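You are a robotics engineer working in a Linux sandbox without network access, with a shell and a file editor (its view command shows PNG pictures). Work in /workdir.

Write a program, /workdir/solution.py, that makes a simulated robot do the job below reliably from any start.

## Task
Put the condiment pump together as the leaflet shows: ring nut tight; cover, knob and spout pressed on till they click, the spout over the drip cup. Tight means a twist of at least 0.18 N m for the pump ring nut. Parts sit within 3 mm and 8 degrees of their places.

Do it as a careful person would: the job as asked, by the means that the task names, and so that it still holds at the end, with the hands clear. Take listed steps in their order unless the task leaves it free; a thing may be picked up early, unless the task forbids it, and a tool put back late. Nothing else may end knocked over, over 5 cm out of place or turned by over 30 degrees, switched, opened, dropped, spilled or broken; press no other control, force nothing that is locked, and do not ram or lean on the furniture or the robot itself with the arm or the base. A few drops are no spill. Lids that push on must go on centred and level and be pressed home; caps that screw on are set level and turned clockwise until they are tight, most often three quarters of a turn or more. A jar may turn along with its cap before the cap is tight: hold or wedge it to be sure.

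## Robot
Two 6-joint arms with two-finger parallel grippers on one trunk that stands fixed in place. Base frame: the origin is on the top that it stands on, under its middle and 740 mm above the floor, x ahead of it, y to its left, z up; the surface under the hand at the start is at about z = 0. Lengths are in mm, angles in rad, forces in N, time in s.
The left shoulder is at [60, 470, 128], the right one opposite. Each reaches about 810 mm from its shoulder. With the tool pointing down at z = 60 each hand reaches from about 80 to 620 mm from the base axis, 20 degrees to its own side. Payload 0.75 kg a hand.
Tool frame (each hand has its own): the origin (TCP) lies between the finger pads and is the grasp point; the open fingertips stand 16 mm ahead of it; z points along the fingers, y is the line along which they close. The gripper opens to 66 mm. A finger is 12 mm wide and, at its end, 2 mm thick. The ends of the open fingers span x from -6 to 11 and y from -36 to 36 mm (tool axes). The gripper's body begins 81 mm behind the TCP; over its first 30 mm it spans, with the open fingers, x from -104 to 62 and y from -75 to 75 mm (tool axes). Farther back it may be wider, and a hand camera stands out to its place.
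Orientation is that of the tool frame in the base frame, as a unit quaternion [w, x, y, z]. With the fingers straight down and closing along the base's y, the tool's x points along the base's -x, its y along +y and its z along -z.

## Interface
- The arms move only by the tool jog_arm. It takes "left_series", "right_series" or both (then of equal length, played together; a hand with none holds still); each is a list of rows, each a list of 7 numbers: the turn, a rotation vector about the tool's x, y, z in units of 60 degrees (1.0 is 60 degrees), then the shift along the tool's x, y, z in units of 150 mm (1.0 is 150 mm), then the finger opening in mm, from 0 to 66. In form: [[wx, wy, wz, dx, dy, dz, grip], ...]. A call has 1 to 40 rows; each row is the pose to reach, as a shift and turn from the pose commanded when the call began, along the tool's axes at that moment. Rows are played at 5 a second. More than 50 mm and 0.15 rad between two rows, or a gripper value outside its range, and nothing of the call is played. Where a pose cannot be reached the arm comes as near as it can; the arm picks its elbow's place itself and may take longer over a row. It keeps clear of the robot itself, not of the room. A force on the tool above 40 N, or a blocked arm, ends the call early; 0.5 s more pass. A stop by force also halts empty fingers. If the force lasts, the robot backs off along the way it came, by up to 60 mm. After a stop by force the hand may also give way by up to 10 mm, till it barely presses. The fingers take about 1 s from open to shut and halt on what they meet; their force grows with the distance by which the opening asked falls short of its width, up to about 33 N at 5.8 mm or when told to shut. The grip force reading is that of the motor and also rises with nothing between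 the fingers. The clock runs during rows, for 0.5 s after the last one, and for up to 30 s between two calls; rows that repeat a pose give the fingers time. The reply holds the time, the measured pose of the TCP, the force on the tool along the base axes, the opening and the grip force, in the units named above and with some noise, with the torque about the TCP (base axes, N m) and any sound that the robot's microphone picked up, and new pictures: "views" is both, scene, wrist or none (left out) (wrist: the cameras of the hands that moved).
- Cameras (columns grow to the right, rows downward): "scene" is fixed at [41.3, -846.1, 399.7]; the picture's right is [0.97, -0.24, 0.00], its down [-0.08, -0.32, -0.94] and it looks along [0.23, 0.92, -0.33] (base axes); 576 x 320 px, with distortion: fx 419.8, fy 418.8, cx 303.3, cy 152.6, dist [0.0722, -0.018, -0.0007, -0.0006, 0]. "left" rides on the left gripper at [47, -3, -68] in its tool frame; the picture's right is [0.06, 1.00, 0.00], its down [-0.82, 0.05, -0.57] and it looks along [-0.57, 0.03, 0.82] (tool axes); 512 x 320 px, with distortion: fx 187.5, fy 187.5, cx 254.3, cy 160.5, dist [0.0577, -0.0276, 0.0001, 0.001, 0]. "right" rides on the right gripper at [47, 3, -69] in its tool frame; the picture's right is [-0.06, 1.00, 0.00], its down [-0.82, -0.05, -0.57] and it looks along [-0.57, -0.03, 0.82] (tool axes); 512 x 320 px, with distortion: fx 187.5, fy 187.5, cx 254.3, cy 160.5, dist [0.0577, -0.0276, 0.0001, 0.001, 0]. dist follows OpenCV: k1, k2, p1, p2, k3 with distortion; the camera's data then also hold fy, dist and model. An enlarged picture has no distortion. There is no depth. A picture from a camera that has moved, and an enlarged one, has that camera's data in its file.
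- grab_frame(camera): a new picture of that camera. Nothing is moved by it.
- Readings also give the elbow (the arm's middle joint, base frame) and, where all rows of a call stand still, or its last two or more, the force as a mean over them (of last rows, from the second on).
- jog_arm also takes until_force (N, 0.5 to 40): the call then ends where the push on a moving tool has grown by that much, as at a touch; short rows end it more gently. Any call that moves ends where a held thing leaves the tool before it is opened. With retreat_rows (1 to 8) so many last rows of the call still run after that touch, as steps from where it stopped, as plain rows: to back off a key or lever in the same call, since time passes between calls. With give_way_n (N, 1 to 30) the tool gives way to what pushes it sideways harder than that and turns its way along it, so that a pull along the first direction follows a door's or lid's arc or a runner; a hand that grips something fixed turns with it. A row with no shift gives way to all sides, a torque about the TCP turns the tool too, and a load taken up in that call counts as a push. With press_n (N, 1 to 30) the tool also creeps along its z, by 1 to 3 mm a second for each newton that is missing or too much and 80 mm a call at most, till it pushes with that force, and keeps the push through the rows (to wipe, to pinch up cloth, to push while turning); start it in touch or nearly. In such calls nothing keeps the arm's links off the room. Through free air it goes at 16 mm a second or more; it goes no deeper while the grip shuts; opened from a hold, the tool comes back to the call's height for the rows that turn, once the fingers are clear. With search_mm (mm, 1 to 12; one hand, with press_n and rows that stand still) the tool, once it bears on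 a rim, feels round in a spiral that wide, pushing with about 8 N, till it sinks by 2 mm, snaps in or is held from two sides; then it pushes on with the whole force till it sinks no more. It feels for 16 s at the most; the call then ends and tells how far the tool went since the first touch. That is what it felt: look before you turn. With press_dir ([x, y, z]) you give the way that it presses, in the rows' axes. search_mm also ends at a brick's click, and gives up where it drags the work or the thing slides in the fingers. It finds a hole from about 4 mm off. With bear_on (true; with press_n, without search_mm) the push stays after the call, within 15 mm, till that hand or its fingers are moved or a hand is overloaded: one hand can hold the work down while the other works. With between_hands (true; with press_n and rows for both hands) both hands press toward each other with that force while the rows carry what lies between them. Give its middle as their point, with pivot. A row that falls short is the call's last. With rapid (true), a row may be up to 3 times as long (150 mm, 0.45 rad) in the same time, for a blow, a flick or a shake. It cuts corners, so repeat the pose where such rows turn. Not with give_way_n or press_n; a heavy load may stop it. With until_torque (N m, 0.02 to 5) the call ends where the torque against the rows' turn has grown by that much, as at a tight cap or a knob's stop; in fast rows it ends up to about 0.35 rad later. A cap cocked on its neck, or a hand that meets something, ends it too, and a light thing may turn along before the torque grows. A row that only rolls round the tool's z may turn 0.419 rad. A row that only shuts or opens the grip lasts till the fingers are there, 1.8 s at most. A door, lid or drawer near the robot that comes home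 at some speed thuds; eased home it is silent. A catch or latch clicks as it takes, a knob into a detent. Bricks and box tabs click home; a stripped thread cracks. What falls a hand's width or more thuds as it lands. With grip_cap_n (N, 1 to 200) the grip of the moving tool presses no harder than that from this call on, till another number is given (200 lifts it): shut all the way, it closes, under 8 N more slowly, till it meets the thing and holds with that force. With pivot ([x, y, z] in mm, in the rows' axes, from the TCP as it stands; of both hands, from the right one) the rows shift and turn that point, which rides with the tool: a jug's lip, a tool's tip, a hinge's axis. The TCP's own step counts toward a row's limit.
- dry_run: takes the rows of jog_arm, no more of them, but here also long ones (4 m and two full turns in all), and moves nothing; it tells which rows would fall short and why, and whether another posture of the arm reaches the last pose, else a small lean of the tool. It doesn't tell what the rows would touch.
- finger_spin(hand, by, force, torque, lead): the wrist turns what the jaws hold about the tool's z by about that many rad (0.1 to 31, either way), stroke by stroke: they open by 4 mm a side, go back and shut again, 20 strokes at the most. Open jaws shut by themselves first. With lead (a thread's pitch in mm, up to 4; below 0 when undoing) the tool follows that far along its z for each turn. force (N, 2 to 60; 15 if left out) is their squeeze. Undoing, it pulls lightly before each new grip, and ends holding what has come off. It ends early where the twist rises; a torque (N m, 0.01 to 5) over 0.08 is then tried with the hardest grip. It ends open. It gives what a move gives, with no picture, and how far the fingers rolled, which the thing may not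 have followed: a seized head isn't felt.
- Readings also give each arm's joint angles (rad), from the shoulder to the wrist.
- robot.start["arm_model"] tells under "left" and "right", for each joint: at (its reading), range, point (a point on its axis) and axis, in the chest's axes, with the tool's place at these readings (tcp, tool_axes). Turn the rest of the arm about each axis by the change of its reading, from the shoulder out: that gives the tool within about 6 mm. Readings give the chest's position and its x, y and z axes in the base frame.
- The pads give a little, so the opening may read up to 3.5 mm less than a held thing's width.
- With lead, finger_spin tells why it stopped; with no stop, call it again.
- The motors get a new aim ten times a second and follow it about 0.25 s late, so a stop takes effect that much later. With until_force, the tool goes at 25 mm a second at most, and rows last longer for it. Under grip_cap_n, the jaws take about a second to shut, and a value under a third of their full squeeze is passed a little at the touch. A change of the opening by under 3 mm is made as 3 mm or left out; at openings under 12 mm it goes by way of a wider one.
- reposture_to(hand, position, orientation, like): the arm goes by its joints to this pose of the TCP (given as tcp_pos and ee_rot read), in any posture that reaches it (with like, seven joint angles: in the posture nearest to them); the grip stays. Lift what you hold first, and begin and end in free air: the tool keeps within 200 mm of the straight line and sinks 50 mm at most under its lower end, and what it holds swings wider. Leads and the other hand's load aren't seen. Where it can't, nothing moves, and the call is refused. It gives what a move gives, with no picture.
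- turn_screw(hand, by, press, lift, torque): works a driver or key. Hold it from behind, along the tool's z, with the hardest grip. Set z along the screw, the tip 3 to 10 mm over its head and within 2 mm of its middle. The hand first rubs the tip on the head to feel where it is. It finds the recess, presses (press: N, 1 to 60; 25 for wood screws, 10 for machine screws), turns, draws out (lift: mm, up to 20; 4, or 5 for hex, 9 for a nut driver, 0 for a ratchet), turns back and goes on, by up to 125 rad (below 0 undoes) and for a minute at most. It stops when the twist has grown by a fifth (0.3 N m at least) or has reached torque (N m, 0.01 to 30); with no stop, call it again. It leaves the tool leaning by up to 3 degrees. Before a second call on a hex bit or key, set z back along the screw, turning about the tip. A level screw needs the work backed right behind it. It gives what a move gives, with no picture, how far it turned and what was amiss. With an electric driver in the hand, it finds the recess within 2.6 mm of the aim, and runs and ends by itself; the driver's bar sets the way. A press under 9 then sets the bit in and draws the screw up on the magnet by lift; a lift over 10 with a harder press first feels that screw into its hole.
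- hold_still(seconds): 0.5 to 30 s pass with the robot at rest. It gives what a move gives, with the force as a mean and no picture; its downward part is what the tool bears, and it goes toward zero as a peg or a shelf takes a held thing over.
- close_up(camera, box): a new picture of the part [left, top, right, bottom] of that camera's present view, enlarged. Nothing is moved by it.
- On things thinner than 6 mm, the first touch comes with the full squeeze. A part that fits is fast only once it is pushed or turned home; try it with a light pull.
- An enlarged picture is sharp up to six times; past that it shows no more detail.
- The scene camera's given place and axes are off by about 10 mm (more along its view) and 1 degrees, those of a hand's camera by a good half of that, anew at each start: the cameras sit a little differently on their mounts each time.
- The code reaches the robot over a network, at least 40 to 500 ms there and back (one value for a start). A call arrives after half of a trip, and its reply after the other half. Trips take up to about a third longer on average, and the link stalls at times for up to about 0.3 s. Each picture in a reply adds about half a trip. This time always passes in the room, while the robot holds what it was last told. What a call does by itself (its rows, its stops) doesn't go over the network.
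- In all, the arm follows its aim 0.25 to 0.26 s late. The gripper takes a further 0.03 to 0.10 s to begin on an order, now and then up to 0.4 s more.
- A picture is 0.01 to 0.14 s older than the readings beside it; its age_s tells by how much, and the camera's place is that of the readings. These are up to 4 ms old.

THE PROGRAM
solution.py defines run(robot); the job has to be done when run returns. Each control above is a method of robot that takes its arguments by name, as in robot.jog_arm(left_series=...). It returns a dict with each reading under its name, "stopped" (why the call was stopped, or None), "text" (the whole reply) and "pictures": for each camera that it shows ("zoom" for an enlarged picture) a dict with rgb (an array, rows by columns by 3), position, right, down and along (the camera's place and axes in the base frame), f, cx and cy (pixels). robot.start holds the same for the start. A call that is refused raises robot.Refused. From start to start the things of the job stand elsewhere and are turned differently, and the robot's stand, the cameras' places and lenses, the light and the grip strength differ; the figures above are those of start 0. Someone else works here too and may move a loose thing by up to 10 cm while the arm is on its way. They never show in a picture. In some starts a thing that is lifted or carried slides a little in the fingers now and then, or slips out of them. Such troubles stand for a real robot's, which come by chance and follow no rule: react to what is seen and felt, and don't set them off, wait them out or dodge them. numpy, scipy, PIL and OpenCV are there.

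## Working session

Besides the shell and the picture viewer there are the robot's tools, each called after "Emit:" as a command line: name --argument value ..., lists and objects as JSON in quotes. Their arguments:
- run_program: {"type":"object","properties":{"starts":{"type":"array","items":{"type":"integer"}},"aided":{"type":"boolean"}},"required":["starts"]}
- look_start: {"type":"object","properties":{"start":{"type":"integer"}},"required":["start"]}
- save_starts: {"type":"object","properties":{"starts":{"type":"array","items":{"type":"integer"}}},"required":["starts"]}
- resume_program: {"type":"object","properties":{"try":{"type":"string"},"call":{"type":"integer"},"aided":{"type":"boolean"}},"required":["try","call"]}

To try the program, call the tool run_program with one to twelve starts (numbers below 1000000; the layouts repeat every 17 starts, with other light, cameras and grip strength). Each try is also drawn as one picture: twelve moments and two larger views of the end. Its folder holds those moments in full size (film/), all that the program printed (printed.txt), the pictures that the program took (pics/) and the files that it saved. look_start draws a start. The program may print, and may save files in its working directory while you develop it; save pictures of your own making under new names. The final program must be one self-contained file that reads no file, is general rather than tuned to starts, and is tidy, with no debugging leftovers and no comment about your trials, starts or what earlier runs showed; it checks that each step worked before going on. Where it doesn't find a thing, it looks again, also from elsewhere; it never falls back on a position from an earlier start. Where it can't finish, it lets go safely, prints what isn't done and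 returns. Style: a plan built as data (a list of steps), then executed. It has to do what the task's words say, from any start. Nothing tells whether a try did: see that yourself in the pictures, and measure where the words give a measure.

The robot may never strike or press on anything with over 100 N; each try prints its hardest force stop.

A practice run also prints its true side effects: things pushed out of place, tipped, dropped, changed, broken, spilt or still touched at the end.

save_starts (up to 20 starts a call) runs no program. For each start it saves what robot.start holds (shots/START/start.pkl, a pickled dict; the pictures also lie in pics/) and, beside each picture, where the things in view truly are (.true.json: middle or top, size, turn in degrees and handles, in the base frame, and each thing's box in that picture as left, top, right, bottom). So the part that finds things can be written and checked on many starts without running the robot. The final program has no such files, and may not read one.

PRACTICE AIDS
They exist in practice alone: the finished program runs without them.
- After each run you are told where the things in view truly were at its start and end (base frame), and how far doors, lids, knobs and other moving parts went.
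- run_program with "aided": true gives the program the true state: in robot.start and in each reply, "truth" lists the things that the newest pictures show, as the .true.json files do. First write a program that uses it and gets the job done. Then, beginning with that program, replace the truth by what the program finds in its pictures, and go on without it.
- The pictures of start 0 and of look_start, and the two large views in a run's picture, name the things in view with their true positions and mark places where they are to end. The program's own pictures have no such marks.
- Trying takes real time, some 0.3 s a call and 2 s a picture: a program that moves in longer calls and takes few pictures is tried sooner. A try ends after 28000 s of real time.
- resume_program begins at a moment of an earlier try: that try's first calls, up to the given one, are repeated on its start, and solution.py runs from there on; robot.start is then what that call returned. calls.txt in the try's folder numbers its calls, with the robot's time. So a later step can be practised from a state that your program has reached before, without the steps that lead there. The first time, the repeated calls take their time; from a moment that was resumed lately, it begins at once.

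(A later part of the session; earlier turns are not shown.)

```bash
cd /workdir && cat src/p2*.py src/p3*.py
```

```text
# ---------------------------------------------------------------- pictures

def sample(image, pixels):
    pixels = pixels.astype(np.float32)
    return cv2.remap(image, pixels[..., 0], pixels[..., 1], cv2.INTER_LINEAR)


def camera_pose(data):
    result = pose(data["position"])
    result[:3, :3] = Rotation.from_matrix(np.c_[data["right"], data["down"], data["along"]]).as_matrix()
    return result


class Picture:
    """A picture with its lens, and the edges in it."""
    DIRECTIONS = 8

    def __init__(self, data):
        self.rgb = data["rgb"]
        self.size = np.array(self.rgb.shape[1::-1])
        self.focal = np.array([data["f"], data.get("fy", data["f"])])
        self.middle = np.array([data["cx"], data["cy"]])
        self.distortion = data.get("dist")
        self.maps = {}

    def project(self, points):
        """Pixels of points that are given in the camera's axes."""
        flat = points[..., :2] / np.maximum(points[..., 2:], 1)
        if self.distortion is not None:
            k1, k2, p1, p2, _ = self.distortion
            square = np.minimum((flat ** 2).sum(-1, keepdims=True), 2.8)
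            mixed = 2 * flat @ (p2, p1)
            flat = flat * (1 + k1 * square + k2 * square ** 2 + mixed[..., None]) + square * (p2, p1)
        return flat * self.focal + self.middle

    def shows(self, points, border=3):
        pixels = self.project(points)
        return (points[..., 2] > 15) & ((pixels > border) & (pixels < self.size - 1 - border)).all(-1)

    def normals(self, points, tangents):
        pixels = self.project(points)
        return pixels, unit(self.project(points + 0.05 * tangents) - pixels)[..., ::-1] * (-1, 1)

    @cached_property
    def smooth(self):
        return cv2.GaussianBlur(self.rgb.astype(np.float32), (0, 0), 1.0)

    @cached_property
    def gradients(self):
        return [cv2.Sobel(self.smooth, -1, *order, scale=1 / 8) for order in ((1, 0), (0, 1))]

    @cached_property
    def faint(self):
        """Edge strength that just stands out from the grain."""
        return max(2.0, 2.2 * float(np.quantile(norm(self.gradients[0][::3, ::3], axis=-1), 0.4)))

    @staticmethod
    def strength(dx, dy, nx, ny):
        across, along = dx * nx + dy * ny, dy * nx - dx * ny
        size = [np.sqrt(np.einsum("...i,...i", part, part)) for part in (across, along)]
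        return np.maximum(size[0] - 0.6 * size[1], 0)

    def nearest_edges(self, pixels, normals, gate):
        """For each pixel the offset of the likeliest edge along its normal, and a weight up to 1."""
        reach = int(2.5 * gate) + 3
        offsets = np.arange(-reach, reach + 1)
        places = pixels[:, None] + offsets[:, None] * normals[:, None]
        profile = self.strength(*[sample(g, places) for g in self.gradients], *normals.T[:, :, None, None])
        before, peak, after = profile[:, :-2], profile[:, 1:-1], profile[:, 2:]
        exact = offsets[1:-1] + np.clip((before - after) / np.minimum(before - 2 * peak + after, -1e-6) / 2, -1, 1)
        weight = ((peak >= before) & (peak > after)) * peak ** 2 / (peak ** 2 + self.faint ** 2)
        weight = weight * np.exp(-0.5 * (exact / gate) ** 2)
        best = np.arange(len(pixels)), weight.argmax(1)
        return exact[best], weight[best]

    def edge_map(self, slack):
        """For each direction, how surely such an edge runs within slack pixels of each pixel."""
        if slack not in self.maps:
            if slack == 0:
                angles = np.arange(self.DIRECTIONS) * np.pi / self.DIRECTIONS
                layers = [self.strength(*self.gradients, float(np.cos(a)), float(np.sin(a))) ** 2 for a in angles]
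                layers = [layer / (layer + (2 * self.faint) ** 2) for layer in layers]
            else:
                disc = cv2.getStructuringElement(cv2.MORPH_ELLIPSE, (2 * (slack // 2) + 1,) * 2)
                layers = [cv2.GaussianBlur(cv2.dilate(layer, disc), (0, 0), 0.5 * slack) for layer in self.edge_map(0)]
            self.maps[slack] = np.array(layers, np.float32)
        return self.maps[slack]

    def support(self, points, tangents, slack):
        """Mean edge support of outlines (one in each row of points) with the given tangents."""
        normals = self.normals(points[len(points) // 2], tangents)[1]
        layer = np.round(np.arctan2(normals[:, 1], normals[:, 0]) * self.DIRECTIONS / np.pi).astype(int)
        pixels = self.project(points) + 0.5
        within = np.clip(pixels, 0, self.size - 1)
        cells = within.astype(int)
        values = self.edge_map(slack)[layer % self.DIRECTIONS, cells[..., 1], cells[..., 0]]
        return np.where((pixels == within).all(-1), values, 0.1).mean(-1)


# ---------------------------------------------------------------- matching an outline

RAY = np.r_[np.arange(0.8, 8, 0.9), np.arange(8, 150, 2.5)]


def unhidden(solids, eye, points):
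    rays = points[:, None] + RAY[:, None] * unit(eye - points)[:, None]
    return ~np.any([solid.inside(rays).any(1) for solid in solids], axis=0)


def outline(solids, eye, step):
    """Points and tangents of the edges of a thing that an eye sees, all in the thing's axes."""
    points, tangents = stacked(solid.edges(eye, step) for solid in solids)
    seen = unhidden(solids, eye, points)
    return points[seen], tangents[seen]


@dataclass
class Match:
    """A thing's pose as a picture shows it: a twist from the expected pose, and what backs it."""
    twist: np.ndarray
    information: np.ndarray
    pull: np.ndarray
    quality: float
    merit: float


def edge_slopes(picture, view, points, tangents):
    """Pixels and normals of an outline, and how far a twist of the thing shifts each edge point."""
    seen = moved(view, points)
    pixels, normals = picture.normals(seen, tangents @ view[:3, :3].T)
    depth = np.maximum(seen[:, 2:], 1)
    slope = np.c_[normals, -(normals * seen[:, :2] / depth).sum(1)] * picture.focal[0] / depth @ view[:3, :3]
    return pixels, normals, np.c_[slope, np.cross(points, slope)]


def refine(picture, view, points, tangents, covariance, twist, gates):
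    """Pull an outline onto the nearest edges, within ever narrower gates."""
    stiffness = inv(covariance)
    for gate in gates:
        pixels, normals, slopes = edge_slopes(picture, view @ twisted(twist), points, tangents)
        offsets, weights = picture.nearest_edges(pixels, normals, gate)
        information = slopes.T @ (slopes * weights[:, None]) / gate ** 2
        pull = slopes.T @ (weights * offsets) / gate ** 2
        step = np.linalg.solve(information + stiffness, pull - stiffness @ twist)
        pull = pull + information @ twist
        twist = twist_of(twisted(twist) @ twisted(step))
    quality = weights.mean()
    return Match(twist, information, pull, quality, quality - 0.004 * twist @ stiffness @ twist)


def likely_twists(picture, view, points, tangents, covariance, width):
    """The few best places of an outline that may lie width pixels off, by a random search."""
    random = np.random.default_rng(0)
    few = slice(None, None, len(points) // 90 + 1)
    points, tangents = points[few], tangents[few] @ view[:3, :3].T
    root = np.linalg.cholesky(covariance)
    best, scale, count = np.zeros((1, 6)), 1.3, 2500
    while True:
        draws = np.vstack([best, best[random.integers(len(best), size=count)] + scale * random.normal(size=(count, 6))])
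        draws[len(draws) // 2] = best[0]
        twists = draws @ root.T
        placed = points @ Rotation.from_rotvec(twists[:, 3:]).as_matrix().transpose(0, 2, 1) + twists[:, None, :3]
        slack = int(2 ** np.clip(np.round(np.log2(width * scale / 4)), 0, 4))
        merit = picture.support(moved(view, placed), tangents, slack) - 0.003 * (draws ** 2).sum(1)
        best = draws[np.argsort(-merit)[:40]]
        scale, count = scale * 0.45, 1200
        if width * scale < 2:
            return best[[0, 2, 6, 15, 35]] @ root.T


def match(picture, view, visible, covariance):
    """Find a thing near its expected pose view; visible gives its outline for a pose."""
    points, tangents = visible(view)
    if len(points) < 12:
        return None
    slopes = edge_slopes(picture, view, points, tangents)[2]
    width = np.sqrt(((slopes @ covariance) * slopes).sum(1).mean())
    starts = [np.zeros(6)]
    if width > 2:
        starts += list(likely_twists(picture, view, points, tangents, covariance, width))
    narrowings = [(3, 2, 1.5, 1.2), (6, 5, 4, 3, 2, 1.5, 1.2)][:1 + (width > 4)]
    best = max((refine(picture, view, points, tangents, covariance, *trial) for trial in product(starts, narrowings)),
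               key=lambda found: found.merit)
    points, tangents = visible(view @ twisted(best.twist))
    if len(points) < 12:
        return None
    return refine(picture, view, points, tangents, covariance, best.twist, (1.5, 1.2, 1.2, 1.2))


# ---------------------------------------------------------------- what is known, and how well

class Belief:
    """A Kalman filter over the small errors of all frames, six numbers to a slot."""
    SIZE = 6 * 26

    def __init__(self):
        self.covariance = np.zeros((self.SIZE, self.SIZE))
        self.frames = []
        self.slots = iter([slice(i, i + 6) for i in range(0, self.SIZE, 6)])

    def reset(self, slot, covariance, kept=0.0):
        """Forget what is known of a slot, but for the share that is kept."""
        self.covariance[slot] *= kept
        self.covariance[:, slot] *= kept
        self.covariance[slot, slot] += (1 - kept ** 2) * covariance

    def update(self, slopes, information, pull):
        shared = self.covariance @ slopes.T
        gain = shared @ inv(np.eye(6) + information @ slopes @ shared)
        covariance = self.covariance - gain @ information @ shared.T
        self.covariance = (covariance + covariance.T) / 2
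        for frame in self.frames:
            frame.correct(gain @ pull)


class Frame:
    """An uncertain pose, which rides on its parent frame or stands in the room."""

    def __init__(self, belief, parent=None, local=np.eye(4), covariance=EXACT):
        self.belief, self.slot = belief, next(belief.slots)
        belief.frames.append(self)
        self.put(parent, local, covariance)

    def put(self, parent, local, covariance):
        self.parent, self.local = parent, local
        self.belief.reset(self.slot, covariance)

    def loosen(self, covariance):
        self.belief.covariance[self.slot, self.slot] += covariance

    def correct(self, error):
        self.local = self.local @ twisted(error[self.slot])

    @property
    def pose(self):
        return self.parent.pose @ self.local if self.parent else self.local

    @property
    def slopes(self):
        """How each error of the belief shifts and turns this frame, in the room's axes."""
        result = self.parent.slopes if self.parent else np.zeros((6, Belief.SIZE))
        result[:, self.slot] += adjoint(self.pose)
        return result

    def slopes_from(self, other):
        return adjoint(inv(self.pose)) @ (self.slopes - (other.slopes if other else 0))

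    def doubt(self, other):
        """Covariance of this frame's pose relative to another, in its own axes."""
        slopes = self.slopes_from(other)
        return slopes @ self.belief.covariance @ slopes.T

    def attach(self, parent):
        """Ride on another parent from now on."""
        change = np.eye(Belief.SIZE)
        change[self.slot] = self.slopes_from(parent)
        self.belief.covariance = change @ self.belief.covariance @ change.T
        self.parent, self.local = parent, inv(parent.pose) @ self.pose if parent else self.pose


# ---------------------------------------------------------------- the arms

LINKS = ((Z, 0), (Y, 305.85), (Y, 300.02), (X, 0), (Y, 0), (X, 199.8))
LIMITS = np.array([(-2.9, 2.9), (-3.0, -0.22), (0.3, 2.8), (-2.95, 2.95), (0.3, 2.12), (-2.95, 2.95)])
STIFFNESS = np.array([43, 265, 227, 10.4, 37, 10.4]) * 1000
PLAY = np.array([3, 3, 6, 2.5, 2.5, 2.2]) / 1000
PLAY_BY_LOAD = np.array([0, 1, 0, 0, 0, 0]) / 1000
DROOP = np.array([0, 1.9, 2.4, 0, 0, 0]) / 1000
SCATTER = np.array([1.8, 2, 3, 2.5, 3, 2.5]) / 1000
DOWN = turned(Y, np.pi)


def link_poses(joints):
    """Poses of the six joints and of the tool, from the shoulder."""
    frame, frames = np.eye(4), []
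    for (axis, length), angle in zip(LINKS, joints):
        frames.append(frame @ turned(axis, angle))
        frame = frames[-1] @ pose(X * length)
    return frames + [frame @ turned(Y, np.pi / 2)]


def joint_twists(joints):
    frames = np.array(link_poses(joints)[:6])
    axes = np.einsum("ijk,ik->ij", frames[:, :3, :3], [axis for axis, _ in LINKS])
    return np.c_[np.cross(frames[:, :3, 3], axes), axes].T


def joint_torques(joints, force, point):
    """Torques (N mm) with which the joints put a force on a point, given from the shoulder."""
    return np.r_[force, np.cross(point, force)] @ joint_twists(joints)


def weight_torques(joints):
    """Torques (N m) of the arm's own weight."""
    _, shoulder, elbow, wrist, _, _, tool = link_poses(joints)
    middles = [(shoulder + elbow)[:3, 3] / 2, (elbow + wrist)[:3, 3] / 2, moved(tool, (-10, 0, -110))]
    wrenches = np.c_[np.tile(-Z, (3, 1)), np.cross(middles, -Z)] * 0.0085
    return (wrenches @ joint_twists(joints) * (np.arange(6) <= np.c_[[1, 2, 5]])).sum(0)


def solve_joints(tool):
    """Joint angles for a tool pose that is given from the shoulder, elbow up."""
    upper, fore, hand = (length for _, length in LINKS if length)
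    wrist = tool[:3, 3] - hand * tool[:3, 2]
    elbow = np.arccos(np.clip((wrist @ wrist - upper ** 2 - fore ** 2) / (2 * upper * fore), -1, 1))
    shoulder = -np.arctan2(wrist[2], norm(wrist[:2])) - np.arctan2(fore * np.sin(elbow), upper + fore * np.cos(elbow))
    rest = turned(Y, -shoulder - elbow) @ turned(Z, -heading(wrist)) @ tool @ turned(Y, -np.pi / 2)
    return np.array([heading(wrist), shoulder, elbow, np.arctan2(rest[1, 0], -rest[2, 0]),
                     np.arccos(np.clip(rest[0, 0], -1, 1)), np.arctan2(rest[0, 1], rest[0, 2])])


class Linkage(Frame):
    """The end of an arm whose joints are off their readings, partly by a sag under its weight."""

    def __init__(self, belief, shoulder):
        self.slot, self.sag_slot = next(belief.slots), next(belief.slots)
        self.belief, self.parent = belief, shoulder
        self.offsets, self.sag = np.zeros(6), np.zeros(6)
        belief.frames.append(self)
        belief.reset(self.slot, np.diag(np.square([1.6, 0.8, 1.3, 2.2, 1.6, 1.8]) * DEG ** 2))
        belief.reset(self.sag_slot, np.diag(np.square([0.01, 0.06, 0.3, 0.5, 0.5, 0.5]) * DEG ** 2))
        self.set_joints(np.zeros(6))

    def set_joints(self, joints):
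        self.joints, self.load = joints, weight_torques(joints)
        self.correct(np.zeros(Belief.SIZE))

    def correct(self, error):
        self.offsets = self.offsets + error[self.slot]
        self.sag = self.sag + error[self.sag_slot]
        self.true_joints = self.joints + self.offsets + self.sag * self.load
        self.local = link_poses(self.true_joints)[-1]

    @property
    def slopes(self):
        result = self.parent.slopes
        twists = adjoint(self.parent.pose) @ joint_twists(self.true_joints)
        result[:, self.slot] += twists
        result[:, self.sag_slot] += twists * self.load
        return result


class Friction:
    """How far each joint's command leads its reading: by a bias, and by a play while it moves."""

    def __init__(self):
        self.estimates = np.tile([0.0, 1.0], (6, 1))
        self.covariances = np.tile(np.diag([0.005, 0.25]) ** 2, (6, 1, 1))

    @staticmethod
    def slopes(joints, sides):
        return np.c_[np.ones(6), sides * (PLAY + PLAY_BY_LOAD * weight_torques(joints))]

    def lead(self, joints, sides=0):
        """The leads at a posture; sides tells which way each joint moves, if at all."""
        return (self.slopes(joints, sides) * self.estimates).sum(1)

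    def learn(self, joints, sides, lead, travel):
        self.covariances += np.diag([3e-4 + 0.01 * travel, 0.01]) ** 2
        slopes = self.slopes(joints, sides)
        shared = np.einsum("jab,jb->ja", self.covariances, slopes)
        gain = shared / ((slopes * shared).sum(1) + SCATTER ** 2)[:, None] * (sides != 0)[:, None]
        self.estimates += gain * np.clip(lead - self.lead(joints, sides), -0.02, 0.02)[:, None]
        self.covariances -= gain[:, :, None] * shared[:, None]


class Arm:
    """One arm with its hand and camera."""
    SLOP = spread(0.5, 0.5, 0.1, 0.1)

    def __init__(self, robot, belief, side):
        self.robot, self.side, start = robot, side, robot.start
        self.origin = pose(np.add(start["arm_model"][side]["point"][1], start["chest position"]))
        self.shoulder = Frame(belief, None, self.origin, spread(1, 1, 0.05, 0.05))
        self.linkage = Linkage(belief, self.shoulder)
        self.tool = Frame(belief, self.linkage, covariance=self.SLOP)
        mount = inv(self.reading(start)) @ camera_pose(start["pictures"][side])
        self.camera = Frame(belief, self.tool, mount, spread(4.5, 4.5, 0.5, 0.5))
        self.lens = Picture(start["pictures"][side])
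        self.friction = Friction()
        self.held, self.opening = None, WIDE_OPEN
        self.read(start)
        self.commanded = self.joints

    @property
    def joints(self):
        return self.linkage.joints

    def reading(self, reply):
        result = pose(reply[self.side + "_tcp_pos"])
        result[:3, :3] = Rotation.from_quat(np.roll(reply[self.side + "_ee_rot"], -1)).as_matrix()
        return result

    def read(self, reply):
        joints = solve_joints(inv(self.origin) @ self.reading(reply))
        kept = 0.97 * np.exp(-norm(joints - self.joints) / 0.5)
        self.linkage.set_joints(joints)
        self.tool.local = twisted(kept * twist_of(self.tool.local))
        self.tool.belief.reset(self.tool.slot, self.SLOP, kept)
        self.gap = reply[self.side + "_finger_gap"]
        self.reply = reply

    def joints_for(self, tool):
        """The readings at which the tool truly has this pose, or None where it is out of reach."""
        joints = solve_joints(inv(self.shoulder.pose) @ tool @ inv(self.tool.local))
        if (joints < LIMITS[:, 0] - 0.1).any() or (joints > LIMITS[:, 1] + 0.1).any() or joints[2] < 0.2:
            return None
        joints = joints - self.linkage.offsets
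        joints = joints - self.linkage.sag * weight_torques(joints)
        return joints if ((joints > LIMITS[:, 0]) & (joints < LIMITS[:, 1])).all() else None

    def tool_at(self, joints):
        true_joints = joints + self.linkage.offsets + self.linkage.sag * weight_torques(joints)
        return self.shoulder.pose @ link_poses(true_joints)[-1] @ self.tool.local

    def command(self, commands, **options):
        """Play joint commands, one to a row; gives what the robot told of it."""
        poses = [link_poses(joints - DROOP * weight_torques(joints))[-1] for joints in [self.commanded, *commands]]
        text, self.commanded = "", commands[-1]
        for first in range(0, len(commands), 22):
            twists = [twist_of(inv(poses[first]) @ later) for later in poses[first + 1:first + 23]]
            rows = [[*(twist[3:] / (60 * DEG)).tolist(), *(twist[:3] / 150).tolist(), self.opening] for twist in twists]
            self.read(self.robot.jog_arm(**{self.side + "_series": rows}, **options))
            text += self.reply["text"]
            if self.reply["stopped"]:
                self.commanded = self.joints + self.friction.lead(self.joints)
                break
        return text

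    def follow(self, path, speed=30, free=True):
        """Lead the joints through the postures of a path, at so many mm a row.

        Each joint's play is taken up before it is to move, and let out at the end so that it rests.
        """
        commands, sides, start = [self.commanded], np.zeros(6), self.joints
        for here, goal in zip([start, *path], path):
            sides = np.where(np.abs(goal - here) > 6e-4, np.sign(goal - here), sides)
            if here is start:
                commands += eased(commands[-1], here + self.friction.lead(here, 0.8 * sides), 20)
            commands += eased(commands[-1], goal + self.friction.lead(goal, sides), speed)
        text = self.command(commands[1:] + commands[-1:] * 2 + [path[-1] + self.friction.lead(path[-1])])
        if free and not self.reply["stopped"]:
            self.friction.learn(self.joints, sides, commands[-1] - self.joints, norm(self.joints - start))
        return text

    def line(self, tool, speed=10, free=True):
        """Move the tool straight to a pose."""
        start = self.tool.pose
        twist = twist_of(inv(start) @ tool)
        count = int(norm(twist[:3]) / 20 + norm(twist[3:]) / 0.15) + 1
        path = [self.joints_for(start @ twisted(twist * (i + 1) / count)) for i in range(count)]
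        if path[-1] is None:
            raise Trouble(f"the {self.side} hand can't reach its aim")
        return self.follow([joints for joints in path if joints is not None], speed, free)

    def push(self, force, point):
        """Bear on what the hand touches with a force at a point, both in the room's axes."""
        torques = joint_torques(self.joints, force, point - self.origin[:3, 3])
        goal = self.joints + torques / STIFFNESS + self.friction.lead(self.joints, np.clip(torques / 500, -1, 1))
        return self.command(eased(self.commanded, goal, 6) + [goal] * 2)

    def relax(self):
        self.push(0 * Z, 0 * Z)

    def grip(self, opening, **options):
        self.opening = float(np.clip(opening, 0, WIDE_OPEN))
        self.command([self.commanded] * 3, **options)


def eased(start, goal, speed):
    """Joint commands from start to goal, gentle at both ends if there are many."""
    ends = link_poses(start)[-1], link_poses(goal)[-1]
    length = max(norm(ends[1][:3, 3] - ends[0][:3, 3]), np.abs(goal - start) @ (330, 330, 330, 220, 220, 220) * 0.8)
    count = int(length / speed) + 1
    shares = np.arange(1, count + 1) / count
    if count > 3:
        shares = np.cumsum(np.r_[0.3, 0.7, np.ones(count - 2), 0.7, 0.3]) / count
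    return [start + share * (goal - start) for share in shares]
```

```bash
cd /workdir && cat src/p4*.py src/p5*.py
```

```text
# ---------------------------------------------------------------- the bench: things, room to move, looking

class Thing(Frame):
    def __init__(self, belief, name, solids):
        super().__init__(belief)
        self.name, self.solids, self.found = name, solids, False
        self.surface = np.vstack([solid.surface() for solid in solids])
        self.middle = (self.surface.max(0) + self.surface.min(0)) / 2
        self.radius = norm(self.surface - self.middle, axis=1).max()

    @property
    def cloud(self):
        return moved(self.pose, self.surface)

    @property
    def centre(self):
        return moved(self.pose, self.middle)

    def hides(self, eye, points):
        """Which of the points this thing hides from an eye, all in the room's axes."""
        sight, offset = unit(eye - points), self.centre - points
        depth = (sight * offset).sum(1)
        near = (norm(offset, axis=1) ** 2 - depth ** 2 < self.radius ** 2) & (depth > -self.radius)
        hidden = np.zeros(len(points), bool)
        if near.any():
            hidden[near] = ~unhidden(self.solids, *(moved(inv(self.pose), part) for part in (eye, points[near])))
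        return hidden


HAND_SURFACE = np.vstack([steps_along(a, b, 25, 1) + shift for block, shift in hand_blocks(WIDE_OPEN)
                          for i, a in enumerate(block.corners[-8:]) for b in block.corners[:i + 1]])
POLE = np.vstack([circle(75 if height < 100 else 50, height, 24)[0] for height in range(0, 700, 15)])
ARM_FOOT = np.vstack([circle(105 if height < 30 else 70, height, 36)[0] for height in range(0, 140, 12)])
LEAFLET = np.array([(0.33 * z, y, z) for y in range(-230, 231, 10) for z in range(0, 281, 10)])
UNKNOWN_HEIGHT = 130
GOOD_MATCH, SURE_MATCH = 0.4, 0.62


class Bench:
    """The arms and the things, with the room that they leave."""

    def __init__(self, robot):
        self.robot, self.belief = robot, Belief()
        self.arms = [Arm(robot, self.belief, side) for side in ("left", "right")]
        self.things = {name: Thing(self.belief, name, solids) for name, solids in SOLIDS.items()}
        self.trays = [self.things["blue tray"], self.things["green tray"]]
        self.surveyed = False

    def other(self, arm):
        return self.arms[arm is self.arms[0]]

    @property
    def known(self):
        return [thing for thing in self.things.values() if thing.found]

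    def floor(self, points):
        """Height of the table or the tray under each point."""
        height = np.zeros(len(points))
        for tray in self.trays:
            if tray.found:
                height[(np.abs(moved(inv(tray.pose), points)[:, :2]) < TRAY.half).all(1)] = TRAY_FLOOR
        return height

    @property
    def far_edge(self):
        return max(tray.pose[0, 3] for tray in self.trays) + TRAY.half[0] + 3

    def fixtures(self):
        """Points on the camera pole, the arms' feet and the leaflet, which stands behind the trays."""
        clouds = [POLE] + [ARM_FOOT + arm.origin[:3, 3] * (1, 1, 0) for arm in self.arms]
        if all(tray.found for tray in self.trays):
            clouds.append(LEAFLET + (self.far_edge, np.mean([tray.pose[1, 3] for tray in self.trays]), 0))
        return np.vstack(clouds)

    def obstacles(self, *leaving_out):
        return np.vstack([self.fixtures()] + [thing.cloud for thing in self.known if thing not in leaving_out])

    @staticmethod
    def arm_cloud(arm, joints):
        elbow, wrist = (moved(arm.shoulder.pose, link[:3, 3]) for link in link_poses(joints)[2:4])
        forearm = steps_along(elbow, wrist, 25)[:, None] + 35 * np.vstack([np.eye(3), -np.eye(3)])
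        return np.vstack([moved(arm.tool_at(joints), HAND_SURFACE), forearm.reshape(-1, 3)])

    def hand_room(self, tool, gap, obstacles):
        """Distance from the hand at this pose to the nearest obstacle or the floor."""
        blocks = hand_blocks(gap)
        corners = moved(tool, np.vstack([block.corners + shift for block, shift in blocks]))
        room = (corners[:, 2] - (self.floor(corners) if self.surveyed else UNKNOWN_HEIGHT)).min()
        near = obstacles[((obstacles > corners.min(0) - 40) & (obstacles < corners.max(0) + 40)).all(1)]
        local = moved(inv(tool), near)
        return min(room, 40, *(block.distance(local - shift).min(initial=40) for block, shift in blocks))

    def route(self, arm, goal):
        """Postures that lead an arm, and what it holds, to a goal with room to spare."""
        other = self.other(arm)
        obstacles = np.vstack([self.obstacles(arm.held), self.arm_cloud(other, other.joints)])
        tree = cKDTree(obstacles)

        def room(joints):
            tool = arm.tool_at(joints)
            result = self.hand_room(tool, arm.gap, obstacles)
            if arm.held:
                cloud = moved(tool @ arm.held.local, arm.held.surface[::3])
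                result = min(result, cloud[:, 2].min() - TRAY_FLOOR, tree.query(cloud, distance_upper_bound=40)[0].min())
            return result

        def clear(path):
            postures = np.vstack([steps_along(a, b, 0.04, 1, 200) for a, b in zip(path, path[1:])])
            from_ends = [norm(postures - end, axis=1) for end in (path[0], path[-1])]
            needed = np.minimum(np.minimum(*[spare - 3 + 60 * away for spare, away in zip(at_ends, from_ends)]), 25)
            return all(room(postures[i]) > needed[i] for i in random.permutation(len(postures)))

        random = np.random.default_rng(0)
        at_ends = room(arm.joints), room(goal)
        for attempt in range(300):
            boldness = min(attempt / 30, 1.5)
            vias = [end + boldness * random.normal((0, -0.3, 0.15, 0, 0.1, 0), (0.15, 0.15, 0.2, 0.1, 0.2, 0.1))
                    for end in (arm.joints, goal)[:2 * (attempt > 0)]]
            path = [arm.joints, *np.clip(np.reshape(vias, (-1, 6)), *LIMITS.T), goal]
            if clear(path):
                return path[1:]
        raise Trouble(f"no free way for the {arm.side} arm")

    def travel(self, arm, goal):
        arm.follow(self.route(arm, goal))
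        if arm.reply["stopped"]:
            raise Trouble(f"the {arm.side} arm was stopped: {arm.reply['stopped']}")

    def vantage(self, arm, target, azimuth, elevation, distance, obstacles=None, room=30):
        """A posture from which the camera sees a point, as nearly as may be in the given way."""
        other = self.other(arm)
        obstacles = np.vstack([self.obstacles(arm.held), self.arm_cloud(other, other.joints) if obstacles is None
                               else obstacles])
        changes = product(range(-12, 13), range(-2, 5), range(-1, 5))
        for turn, rise, back in sorted(changes, key=lambda change: norm(np.multiply(change, (0.7, 1, 1)))):
            sight = pose(target, Z * (azimuth + turn * 15 * DEG)) @ DOWN @ turned(Y, elevation + (rise * 8 - 90) * DEG)
            tool = sight @ pose(-Z * distance * 1.15 ** back, Y * 20 * DEG) @ pose(-arm.camera.local[:3, 3])
            joints = arm.joints_for(tool)
            if joints is not None and self.hand_room(tool, WIDE_OPEN, obstacles) > room:
                return joints
        raise Trouble(f"no place for the {arm.side} camera")

    def photograph(self, arm, points=None, margin=12):
        """A picture from a hand's camera, enlarged round the points if some are given."""
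        if points is None:
            return Picture(self.robot.grab_frame(camera=arm.side)["pictures"][arm.side])
        lens, seen = arm.lens, moved(inv(arm.camera.pose), points)
        seen = seen[lens.shows(seen, 0)]
        if not len(seen):
            return self.photograph(arm)
        pixels, scale = lens.project(seen), lens.focal[0] / np.median(seen[:, 2])
        share = ((np.ptp(pixels, axis=0) + 2 * margin * scale) / lens.size).max()
        half = lens.size / 2 * np.clip(max(share, 0.17 * scale), 1 / 6, 0.99)
        middle = np.clip((pixels.max(0) + pixels.min(0)) / 2, half, lens.size - half)
        frame = np.round(np.r_[middle - half, middle + half]).astype(int).tolist()
        return Picture(self.robot.close_up(camera=arm.side, box=frame)["pictures"]["zoom"])

    def in_sight(self, arm, points, leaving_out=None):
        """Which points neither a hand nor a known thing hides from an arm's camera."""
        eye = arm.camera.pose[:3, 3]
        hidden = [thing.hides(eye, points) for thing in self.known if thing is not leaving_out]
        for hand in self.arms:
            local_eye, local = (moved(inv(hand.tool.pose), part) for part in (eye, points))
            blocks = hand_blocks(hand.gap)[:2 if hand is arm else None]
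            hidden += [block.hides(local_eye - shift, local - shift, 1.0) for block, shift in blocks]
        return ~np.any(hidden, axis=0)

    def visible_outline(self, arm, picture, thing, view):
        step = 5 * norm(moved(view, thing.middle)) / picture.focal[0]
        points, tangents = outline(thing.solids, inv(view)[:3, 3], step)
        shown = picture.shows(moved(view, points))
        shown[shown] = self.in_sight(arm, moved(arm.camera.pose @ view, points[shown]), thing)
        return points[shown], tangents[shown]

    def compare(self, arm, picture, thing, outline_of=None):
        """Match a thing in a picture near where it is believed to be."""
        return match(picture, inv(arm.camera.pose) @ thing.pose,
                     outline_of or partial(self.visible_outline, arm, picture, thing),
                     thing.doubt(arm.camera) + spread(0.2, 0.2, 0.1, 0.1))

    def accept(self, arm, thing, found, coarseness=1):
        """Let a match move the belief; no picture counts as finer than a floor."""
        damping = inv(np.eye(6) + found.information @ spread(0.1, 0.1, 0.12, 0.15) * coarseness ** 2)
        self.belief.update(thing.slopes_from(arm.camera), damping @ found.information, damping @ found.pull)

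    def register(self, arm, picture, thing, coarseness=1):
        """Whether a picture shows a thing about where it is believed to be; None if it is hidden."""
        found = self.compare(arm, picture, thing)
        if found is None:
            return None
        if found.quality > GOOD_MATCH:
            self.accept(arm, thing, found, coarseness)
        return found.quality > GOOD_MATCH

    def calibrate_fingers(self, arm):
        """Find the camera's place on its hand from the edges of the fingers."""
        lines = Lines([edge * (1, side, 1) + Y * side * arm.gap / 2 for edge in FINGER_EDGES for side in (1, -1)])
        points, tangents = lines.edges(None, 1)
        picture = self.photograph(arm, moved(arm.tool.pose, points), 8)
        found = self.compare(arm, picture, arm.tool, lambda view: (points, tangents))
        if found.quality > 0.6:
            self.accept(arm, arm.tool, found, 3)


# ---------------------------------------------------------------- finding the things

def tray_mask(picture, tray):
    red, green, blue = picture.smooth.transpose(2, 0, 1)
    excess = blue - np.maximum(red, 0.8 * green) if tray.name == "blue tray" else green - np.maximum(red, blue)
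    return np.clip(excess / (red + green + blue + 30) * 20 - 0.3, 0, 1)


def ground_grid(middle, reach, step):
    x, y = np.meshgrid(*[np.arange(at - reach, at + reach + 0.1, step) for at in middle[:2]])
    return np.c_[x.ravel(), y.ravel(), np.zeros(x.size)]


def outward(arm, point):
    return heading(point[:2] - arm.origin[:2, 3])


def find_tray(bench, arm, tray):
    """Find a tray by its colour, in front of an arm, and align the arm's camera with it."""
    aim = np.array([320, 0.65 * arm.origin[1, 3], 0])
    for attempt in range(5):
        bench.travel(arm, bench.vantage(arm, aim, attempt * 0.3, 70 * DEG, 380))
        picture = bench.photograph(arm)
        mask, ground = tray_mask(picture, tray), ground_grid(aim, 350, 4)
        seen = moved(inv(arm.camera.pose), ground)
        values = sample(mask, picture.project(seen)[None])[0] * picture.shows(seen)
        cells = (values > 0.5).reshape(2 * [int(len(ground) ** 0.5)]).astype(np.uint8)
        count, labels, stats, _ = cv2.connectedComponentsWithStats(cv2.morphologyEx(cells, cv2.MORPH_OPEN, np.ones((3, 3))))
        if count < 2:
            continue
        patch = ground[labels.ravel() == 1 + stats[1:, cv2.CC_STAT_AREA].argmax(), :2]
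        middle, _, angle = cv2.minAreaRect(patch.astype(np.float32))
        aim = np.r_[middle, 0]
        tray.put(None, pose(aim, Z * wrapped(4 * angle * DEG) / 4), spread(20, 0.1, 0.02, 4))
        picture.smooth = np.dstack([100 * mask] * 3)
        found = bench.compare(arm, picture, tray, lambda view: outline([TRAY], inv(view)[:3, 3], 6))
        if found and found.quality > 0.5:
            bench.accept(arm, tray, found, 12)
            tray.found = True
            return
    raise Trouble(f"the {tray.name} is not to be seen")


def calibrate(bench, arm, tray):
    """Learn an arm's errors by looking at its tray from several sides."""
    views = [((0, 0), 30, 65, 320), ((0, 0), -60, 60, 300), ((-60, 0), 80, 65, 280), ((40, 0), 0, 40, 280),
             ((0, 0), -110, 70, 300)]
    sign = np.sign(arm.origin[1, 3])
    for (x, y), azimuth, elevation, distance in views:
        aim = moved(tray.pose, (x, y, 0))
        bench.travel(arm, bench.vantage(arm, aim, sign * azimuth * DEG, elevation * DEG, distance))
        bench.register(arm, bench.photograph(arm), tray, 5)
        bench.register(arm, bench.photograph(arm, aim[None], 110), tray, 5)
        bench.calibrate_fingers(arm)
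        arm.grip(arm.opening - 12)
    arm.grip(WIDE_OPEN)


KEYED = ("jar", "cover", "spout")
TONES = {"cup": "red", "collar": "red", "nut": "dark", "knob": "dark", "ball": "pale"}
STOCK = (("cover", "barrel", "spring", "ball"), ("plunger", "cup", "nut", "knob", "collar", "spout"))


def yaws(step):
    return [turned(Z, angle * DEG) for angle in np.arange(0, 360, step)]


def resting(thing, turn):
    """The pose in which a thing, turned so, touches the floor with its middle over the origin."""
    middle = moved(turn, thing.middle) if abs(turn[2, 2]) < 0.9 else np.zeros(3)
    return pose(-np.r_[middle[:2], moved(turn, thing.surface)[:, 2].min()]) @ turn


def rests(thing, fallen):
    """The poses in which a thing may be met, with how far it may lean from them (degrees)."""
    if thing.name == "spout":
        leans = [turned(Y, 7 * DEG)] + [turned(X, side * 90 * DEG) for side in (1, -1)]
        return [(yaw @ resting(thing, lean), 8) for lean in leans for yaw in yaws(12)]
    found = [(yaw, 0.2) for yaw in yaws(15 if thing.name == "jar" else 360)]
    if thing.name == "plunger":
        found = [(np.eye(4), 2)]
    if fallen and thing.name not in ("jar", "cover", "ball"):
        found += [(yaw @ resting(thing, turned(Y, 90 * DEG)), 6) for yaw in yaws(12)]
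        found += [(resting(thing, turned(Y, np.pi)), 2)]
    return found


def scan(arm, picture, thing, poses, places, step, count):
    """Edge support of a thing for each pose at each place; places lie step mm apart."""
    to_camera, eye = inv(arm.camera.pose), arm.camera.pose[:3, 3]
    scores = np.zeros((len(poses), len(places)))
    tiles = np.unique(np.floor((places - places.min(0))[:, :2] / 70), axis=0, return_inverse=True)[1]
    for tile in range(tiles.max() + 1):
        here = places[tiles == tile]
        grain = norm(here.mean(0) - eye) / picture.focal[0]
        slack = int(2 ** np.clip(np.round(np.log2(0.7 * step / grain)), 0, 4))
        for i, rest in enumerate(poses):
            points, tangents = outline(thing.solids, moved(inv(rest), eye - here.mean(0)), 10 * thing.radius / count)
            scores[i, tiles == tile] = picture.support(moved(to_camera, moved(rest, points) + here[:, None]),
                                                       tangents @ (to_camera @ rest)[:3, :3].T, slack)
    return scores


def has_tone(picture, thing, points):
    """Whether points in the camera's axes have the colour of a thing."""
    colours = sample(picture.smooth, picture.project(points)[None])[0]
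    light = colours.max(1) / np.quantile(picture.smooth[::8, ::8].max(-1), 0.8)
    grey = np.ptp(colours, axis=1) < 0.25 * colours.max(1) + 8
    tones = {"red": colours[:, 0] > 1.4 * colours[:, 1:].max(1) + 5, "dark": grey & (light < 0.65),
             "pale": grey & (light > 0.55)}
    return tones.get(TONES.get(thing.name), light > 0)


def candidates(bench, arm, picture, thing, aim, reach, fallen):
    """The likeliest poses of a thing near a point, each with its lean."""
    places = ground_grid(aim, reach, 3)
    places[:, 2] = bench.floor(places)
    middles = places + Z * min(thing.middle[2], 12)
    seen = moved(inv(arm.camera.pose), middles)
    keep = picture.shows(seen, 10) & has_tone(picture, thing, seen) & (places[:, 0] < bench.far_edge)
    taken = cKDTree(bench.obstacles(thing, *bench.trays)[:, :2])
    keep[keep] = taken.query(places[keep, :2])[0] > min(np.abs(thing.surface[:, 1]).max(), 40) - 3
    keep[keep] = bench.in_sight(arm, middles[keep], thing)
    if not keep.any():
        return
    places, options = places[keep], rests(thing, fallen)
    scores = scan(arm, picture, thing, [rest for rest, _ in options], places, 3, 50)
    turns = np.array([rest[:3, :3].ravel() for rest, _ in options])
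    for _ in range(3 if len(options) == 1 else 16):
        i, j = np.unravel_index(scores.argmax(), scores.shape)
        yield pose(places[j]) @ options[i][0], options[i][1]
        scores[np.ix_(norm(turns - turns[i], axis=1) < 0.35, norm(places - places[j], axis=1) < 7)] = 0


def suppose(thing, guess, lean):
    """Put a thing where a scan sees it."""
    yaw = 4 if thing.name in KEYED or abs(guess[2, 2]) < 0.9 else 0.01
    height = 4 if thing.name == "ball" else 0.3 + 0.5 * lean
    own_axes = adjoint(inv(guess) @ pose(moved(guess, thing.middle * (1, 1, lean > 3))))
    thing.put(None, guess, own_axes @ spread(3, height, lean, yaw) @ own_axes.T)


def spot(bench, arm, picture, thing, aim, reach, fallen):
    """Suppose a thing where a picture best shows it near a point; gives how well it does."""
    rated = [(0, thing.pose, 0.2)]
    for guess, lean in candidates(bench, arm, picture, thing, aim, reach, fallen):
        suppose(thing, guess, lean)
        found = bench.compare(arm, picture, thing)
        if found:
            guess = guess @ twisted(found.twist)
            points = moved(guess, outline(thing.solids, moved(inv(guess), arm.camera.pose[:3, 3]), 3)[0])
            share = np.mean(picture.shows(moved(inv(arm.camera.pose), points)) & bench.in_sight(arm, points, thing))
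            rated.append((found.merit * min(1, share + 0.15), guess, lean))
    merit, guess, lean = max(rated, key=lambda entry: entry[0])
    suppose(thing, guess, lean)
    return merit


def examine(bench, arm, thing, fallen):
    """Take a close look at a supposed thing; it counts as found if it shows well."""
    picture = bench.photograph(arm, thing.cloud, 16)
    merit = spot(bench, arm, picture, thing, thing.centre, 36 if thing.name == "jar" else 27, fallen)
    if thing.name == "cover" and merit:
        guess = thing.pose
        scores = scan(arm, picture, thing, [guess @ yaw for yaw in yaws(4)], np.zeros((1, 3)), 3, 500)
        suppose(thing, guess @ yaws(4)[scores.argmax()], 0.2)
    if merit > SURE_MATCH:
        thing.found = bool(bench.register(arm, picture, thing, 3))
    return merit


def visit(bench, arm, point, turn=0, elevation=58, distance=290):
    bench.travel(arm, bench.vantage(arm, point, outward(arm, point) + turn * DEG, elevation * DEG, distance))


def search(bench, arm, things, aims, fallen=False):
    """Look for things round each aim in turn, then follow up the best leads from nearer by."""
    leads = []
    for aim in aims:
        if all(thing.found for thing in things):
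            return
        visit(bench, arm, aim)
        picture = bench.photograph(arm, aim[None], 125)
        for thing in things:
            if not thing.found and spot(bench, arm, picture, thing, aim, 190, fallen) > 0.35:
                leads.append((examine(bench, arm, thing, fallen), thing, thing.pose))
    for _, thing, guess in sorted(leads, key=lambda lead: -lead[0])[:8]:
        for turn in (-40, 40):
            if not thing.found:
                suppose(thing, guess, 1)
                visit(bench, arm, thing.centre, turn, 65, 200)
                if examine(bench, arm, thing, fallen) < GOOD_MATCH:
                    break


def sweep(bench, arm):
    """Points to look at so that all of an arm's side of the table is seen."""
    centre, side = bench.trays[bench.arms.index(arm)].pose[:3, 3], np.sign(arm.origin[1, 3])
    offsets = (90, -90), (90, 100), (-60, 100), (-60, -90), (-200, -130), (-190, 40), (20, 190), (-150, -240)
    return [centre * (1, 1, 0) + (x, side * y, 0) for x, y in offsets]


def find_again(bench, thing):
    """Search for a thing that is not where it was: first nearby, then on the whole table."""
    last, thing.found = thing.centre * (1, 1, 0), False
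    arms = sorted(bench.arms, key=lambda arm: norm(arm.origin[:3, 3] - last))
    search(bench, arms[0], [thing], [last + shift for shift in (0, 70 * Y, -70 * Y, 60 * X, -70 * X)], True)
    for arm in arms:
        search(bench, arm, [thing], sweep(bench, arm), True)
    if not thing.found:
        raise Trouble(f"the {thing.name} is nowhere to be seen")


def park(bench, arm):
    visit(bench, arm, bench.trays[bench.arms.index(arm)].pose[:3, 3], 0, 70, 380)


def survey(bench):
    """Learn the arms' errors and find everything on the table."""
    for task in (find_tray, calibrate):
        for arm, tray in zip(bench.arms, bench.trays):
            task(bench, arm, tray)
    jar = bench.things["jar"]
    middle = np.mean([tray.pose[:3, 3] for tray in bench.trays], axis=0)
    for arm, names in zip(bench.arms, STOCK):
        search(bench, arm, [jar], [middle + 40 * Z + shift for shift in (0, 60 * X, -60 * X)])
        for turn in (-30, 30) if jar.found else ():
            visit(bench, arm, jar.centre, turn, 45)
            bench.register(arm, bench.photograph(arm, jar.cloud), jar, 3)
        for group in (names[:-1], names[-1:]):
            search(bench, arm, [bench.things[name] for name in group], sweep(bench, arm))
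        park(bench, arm)
    for thing in bench.things.values():
        if not thing.found:
            find_again(bench, thing)
    bench.surveyed = True
```

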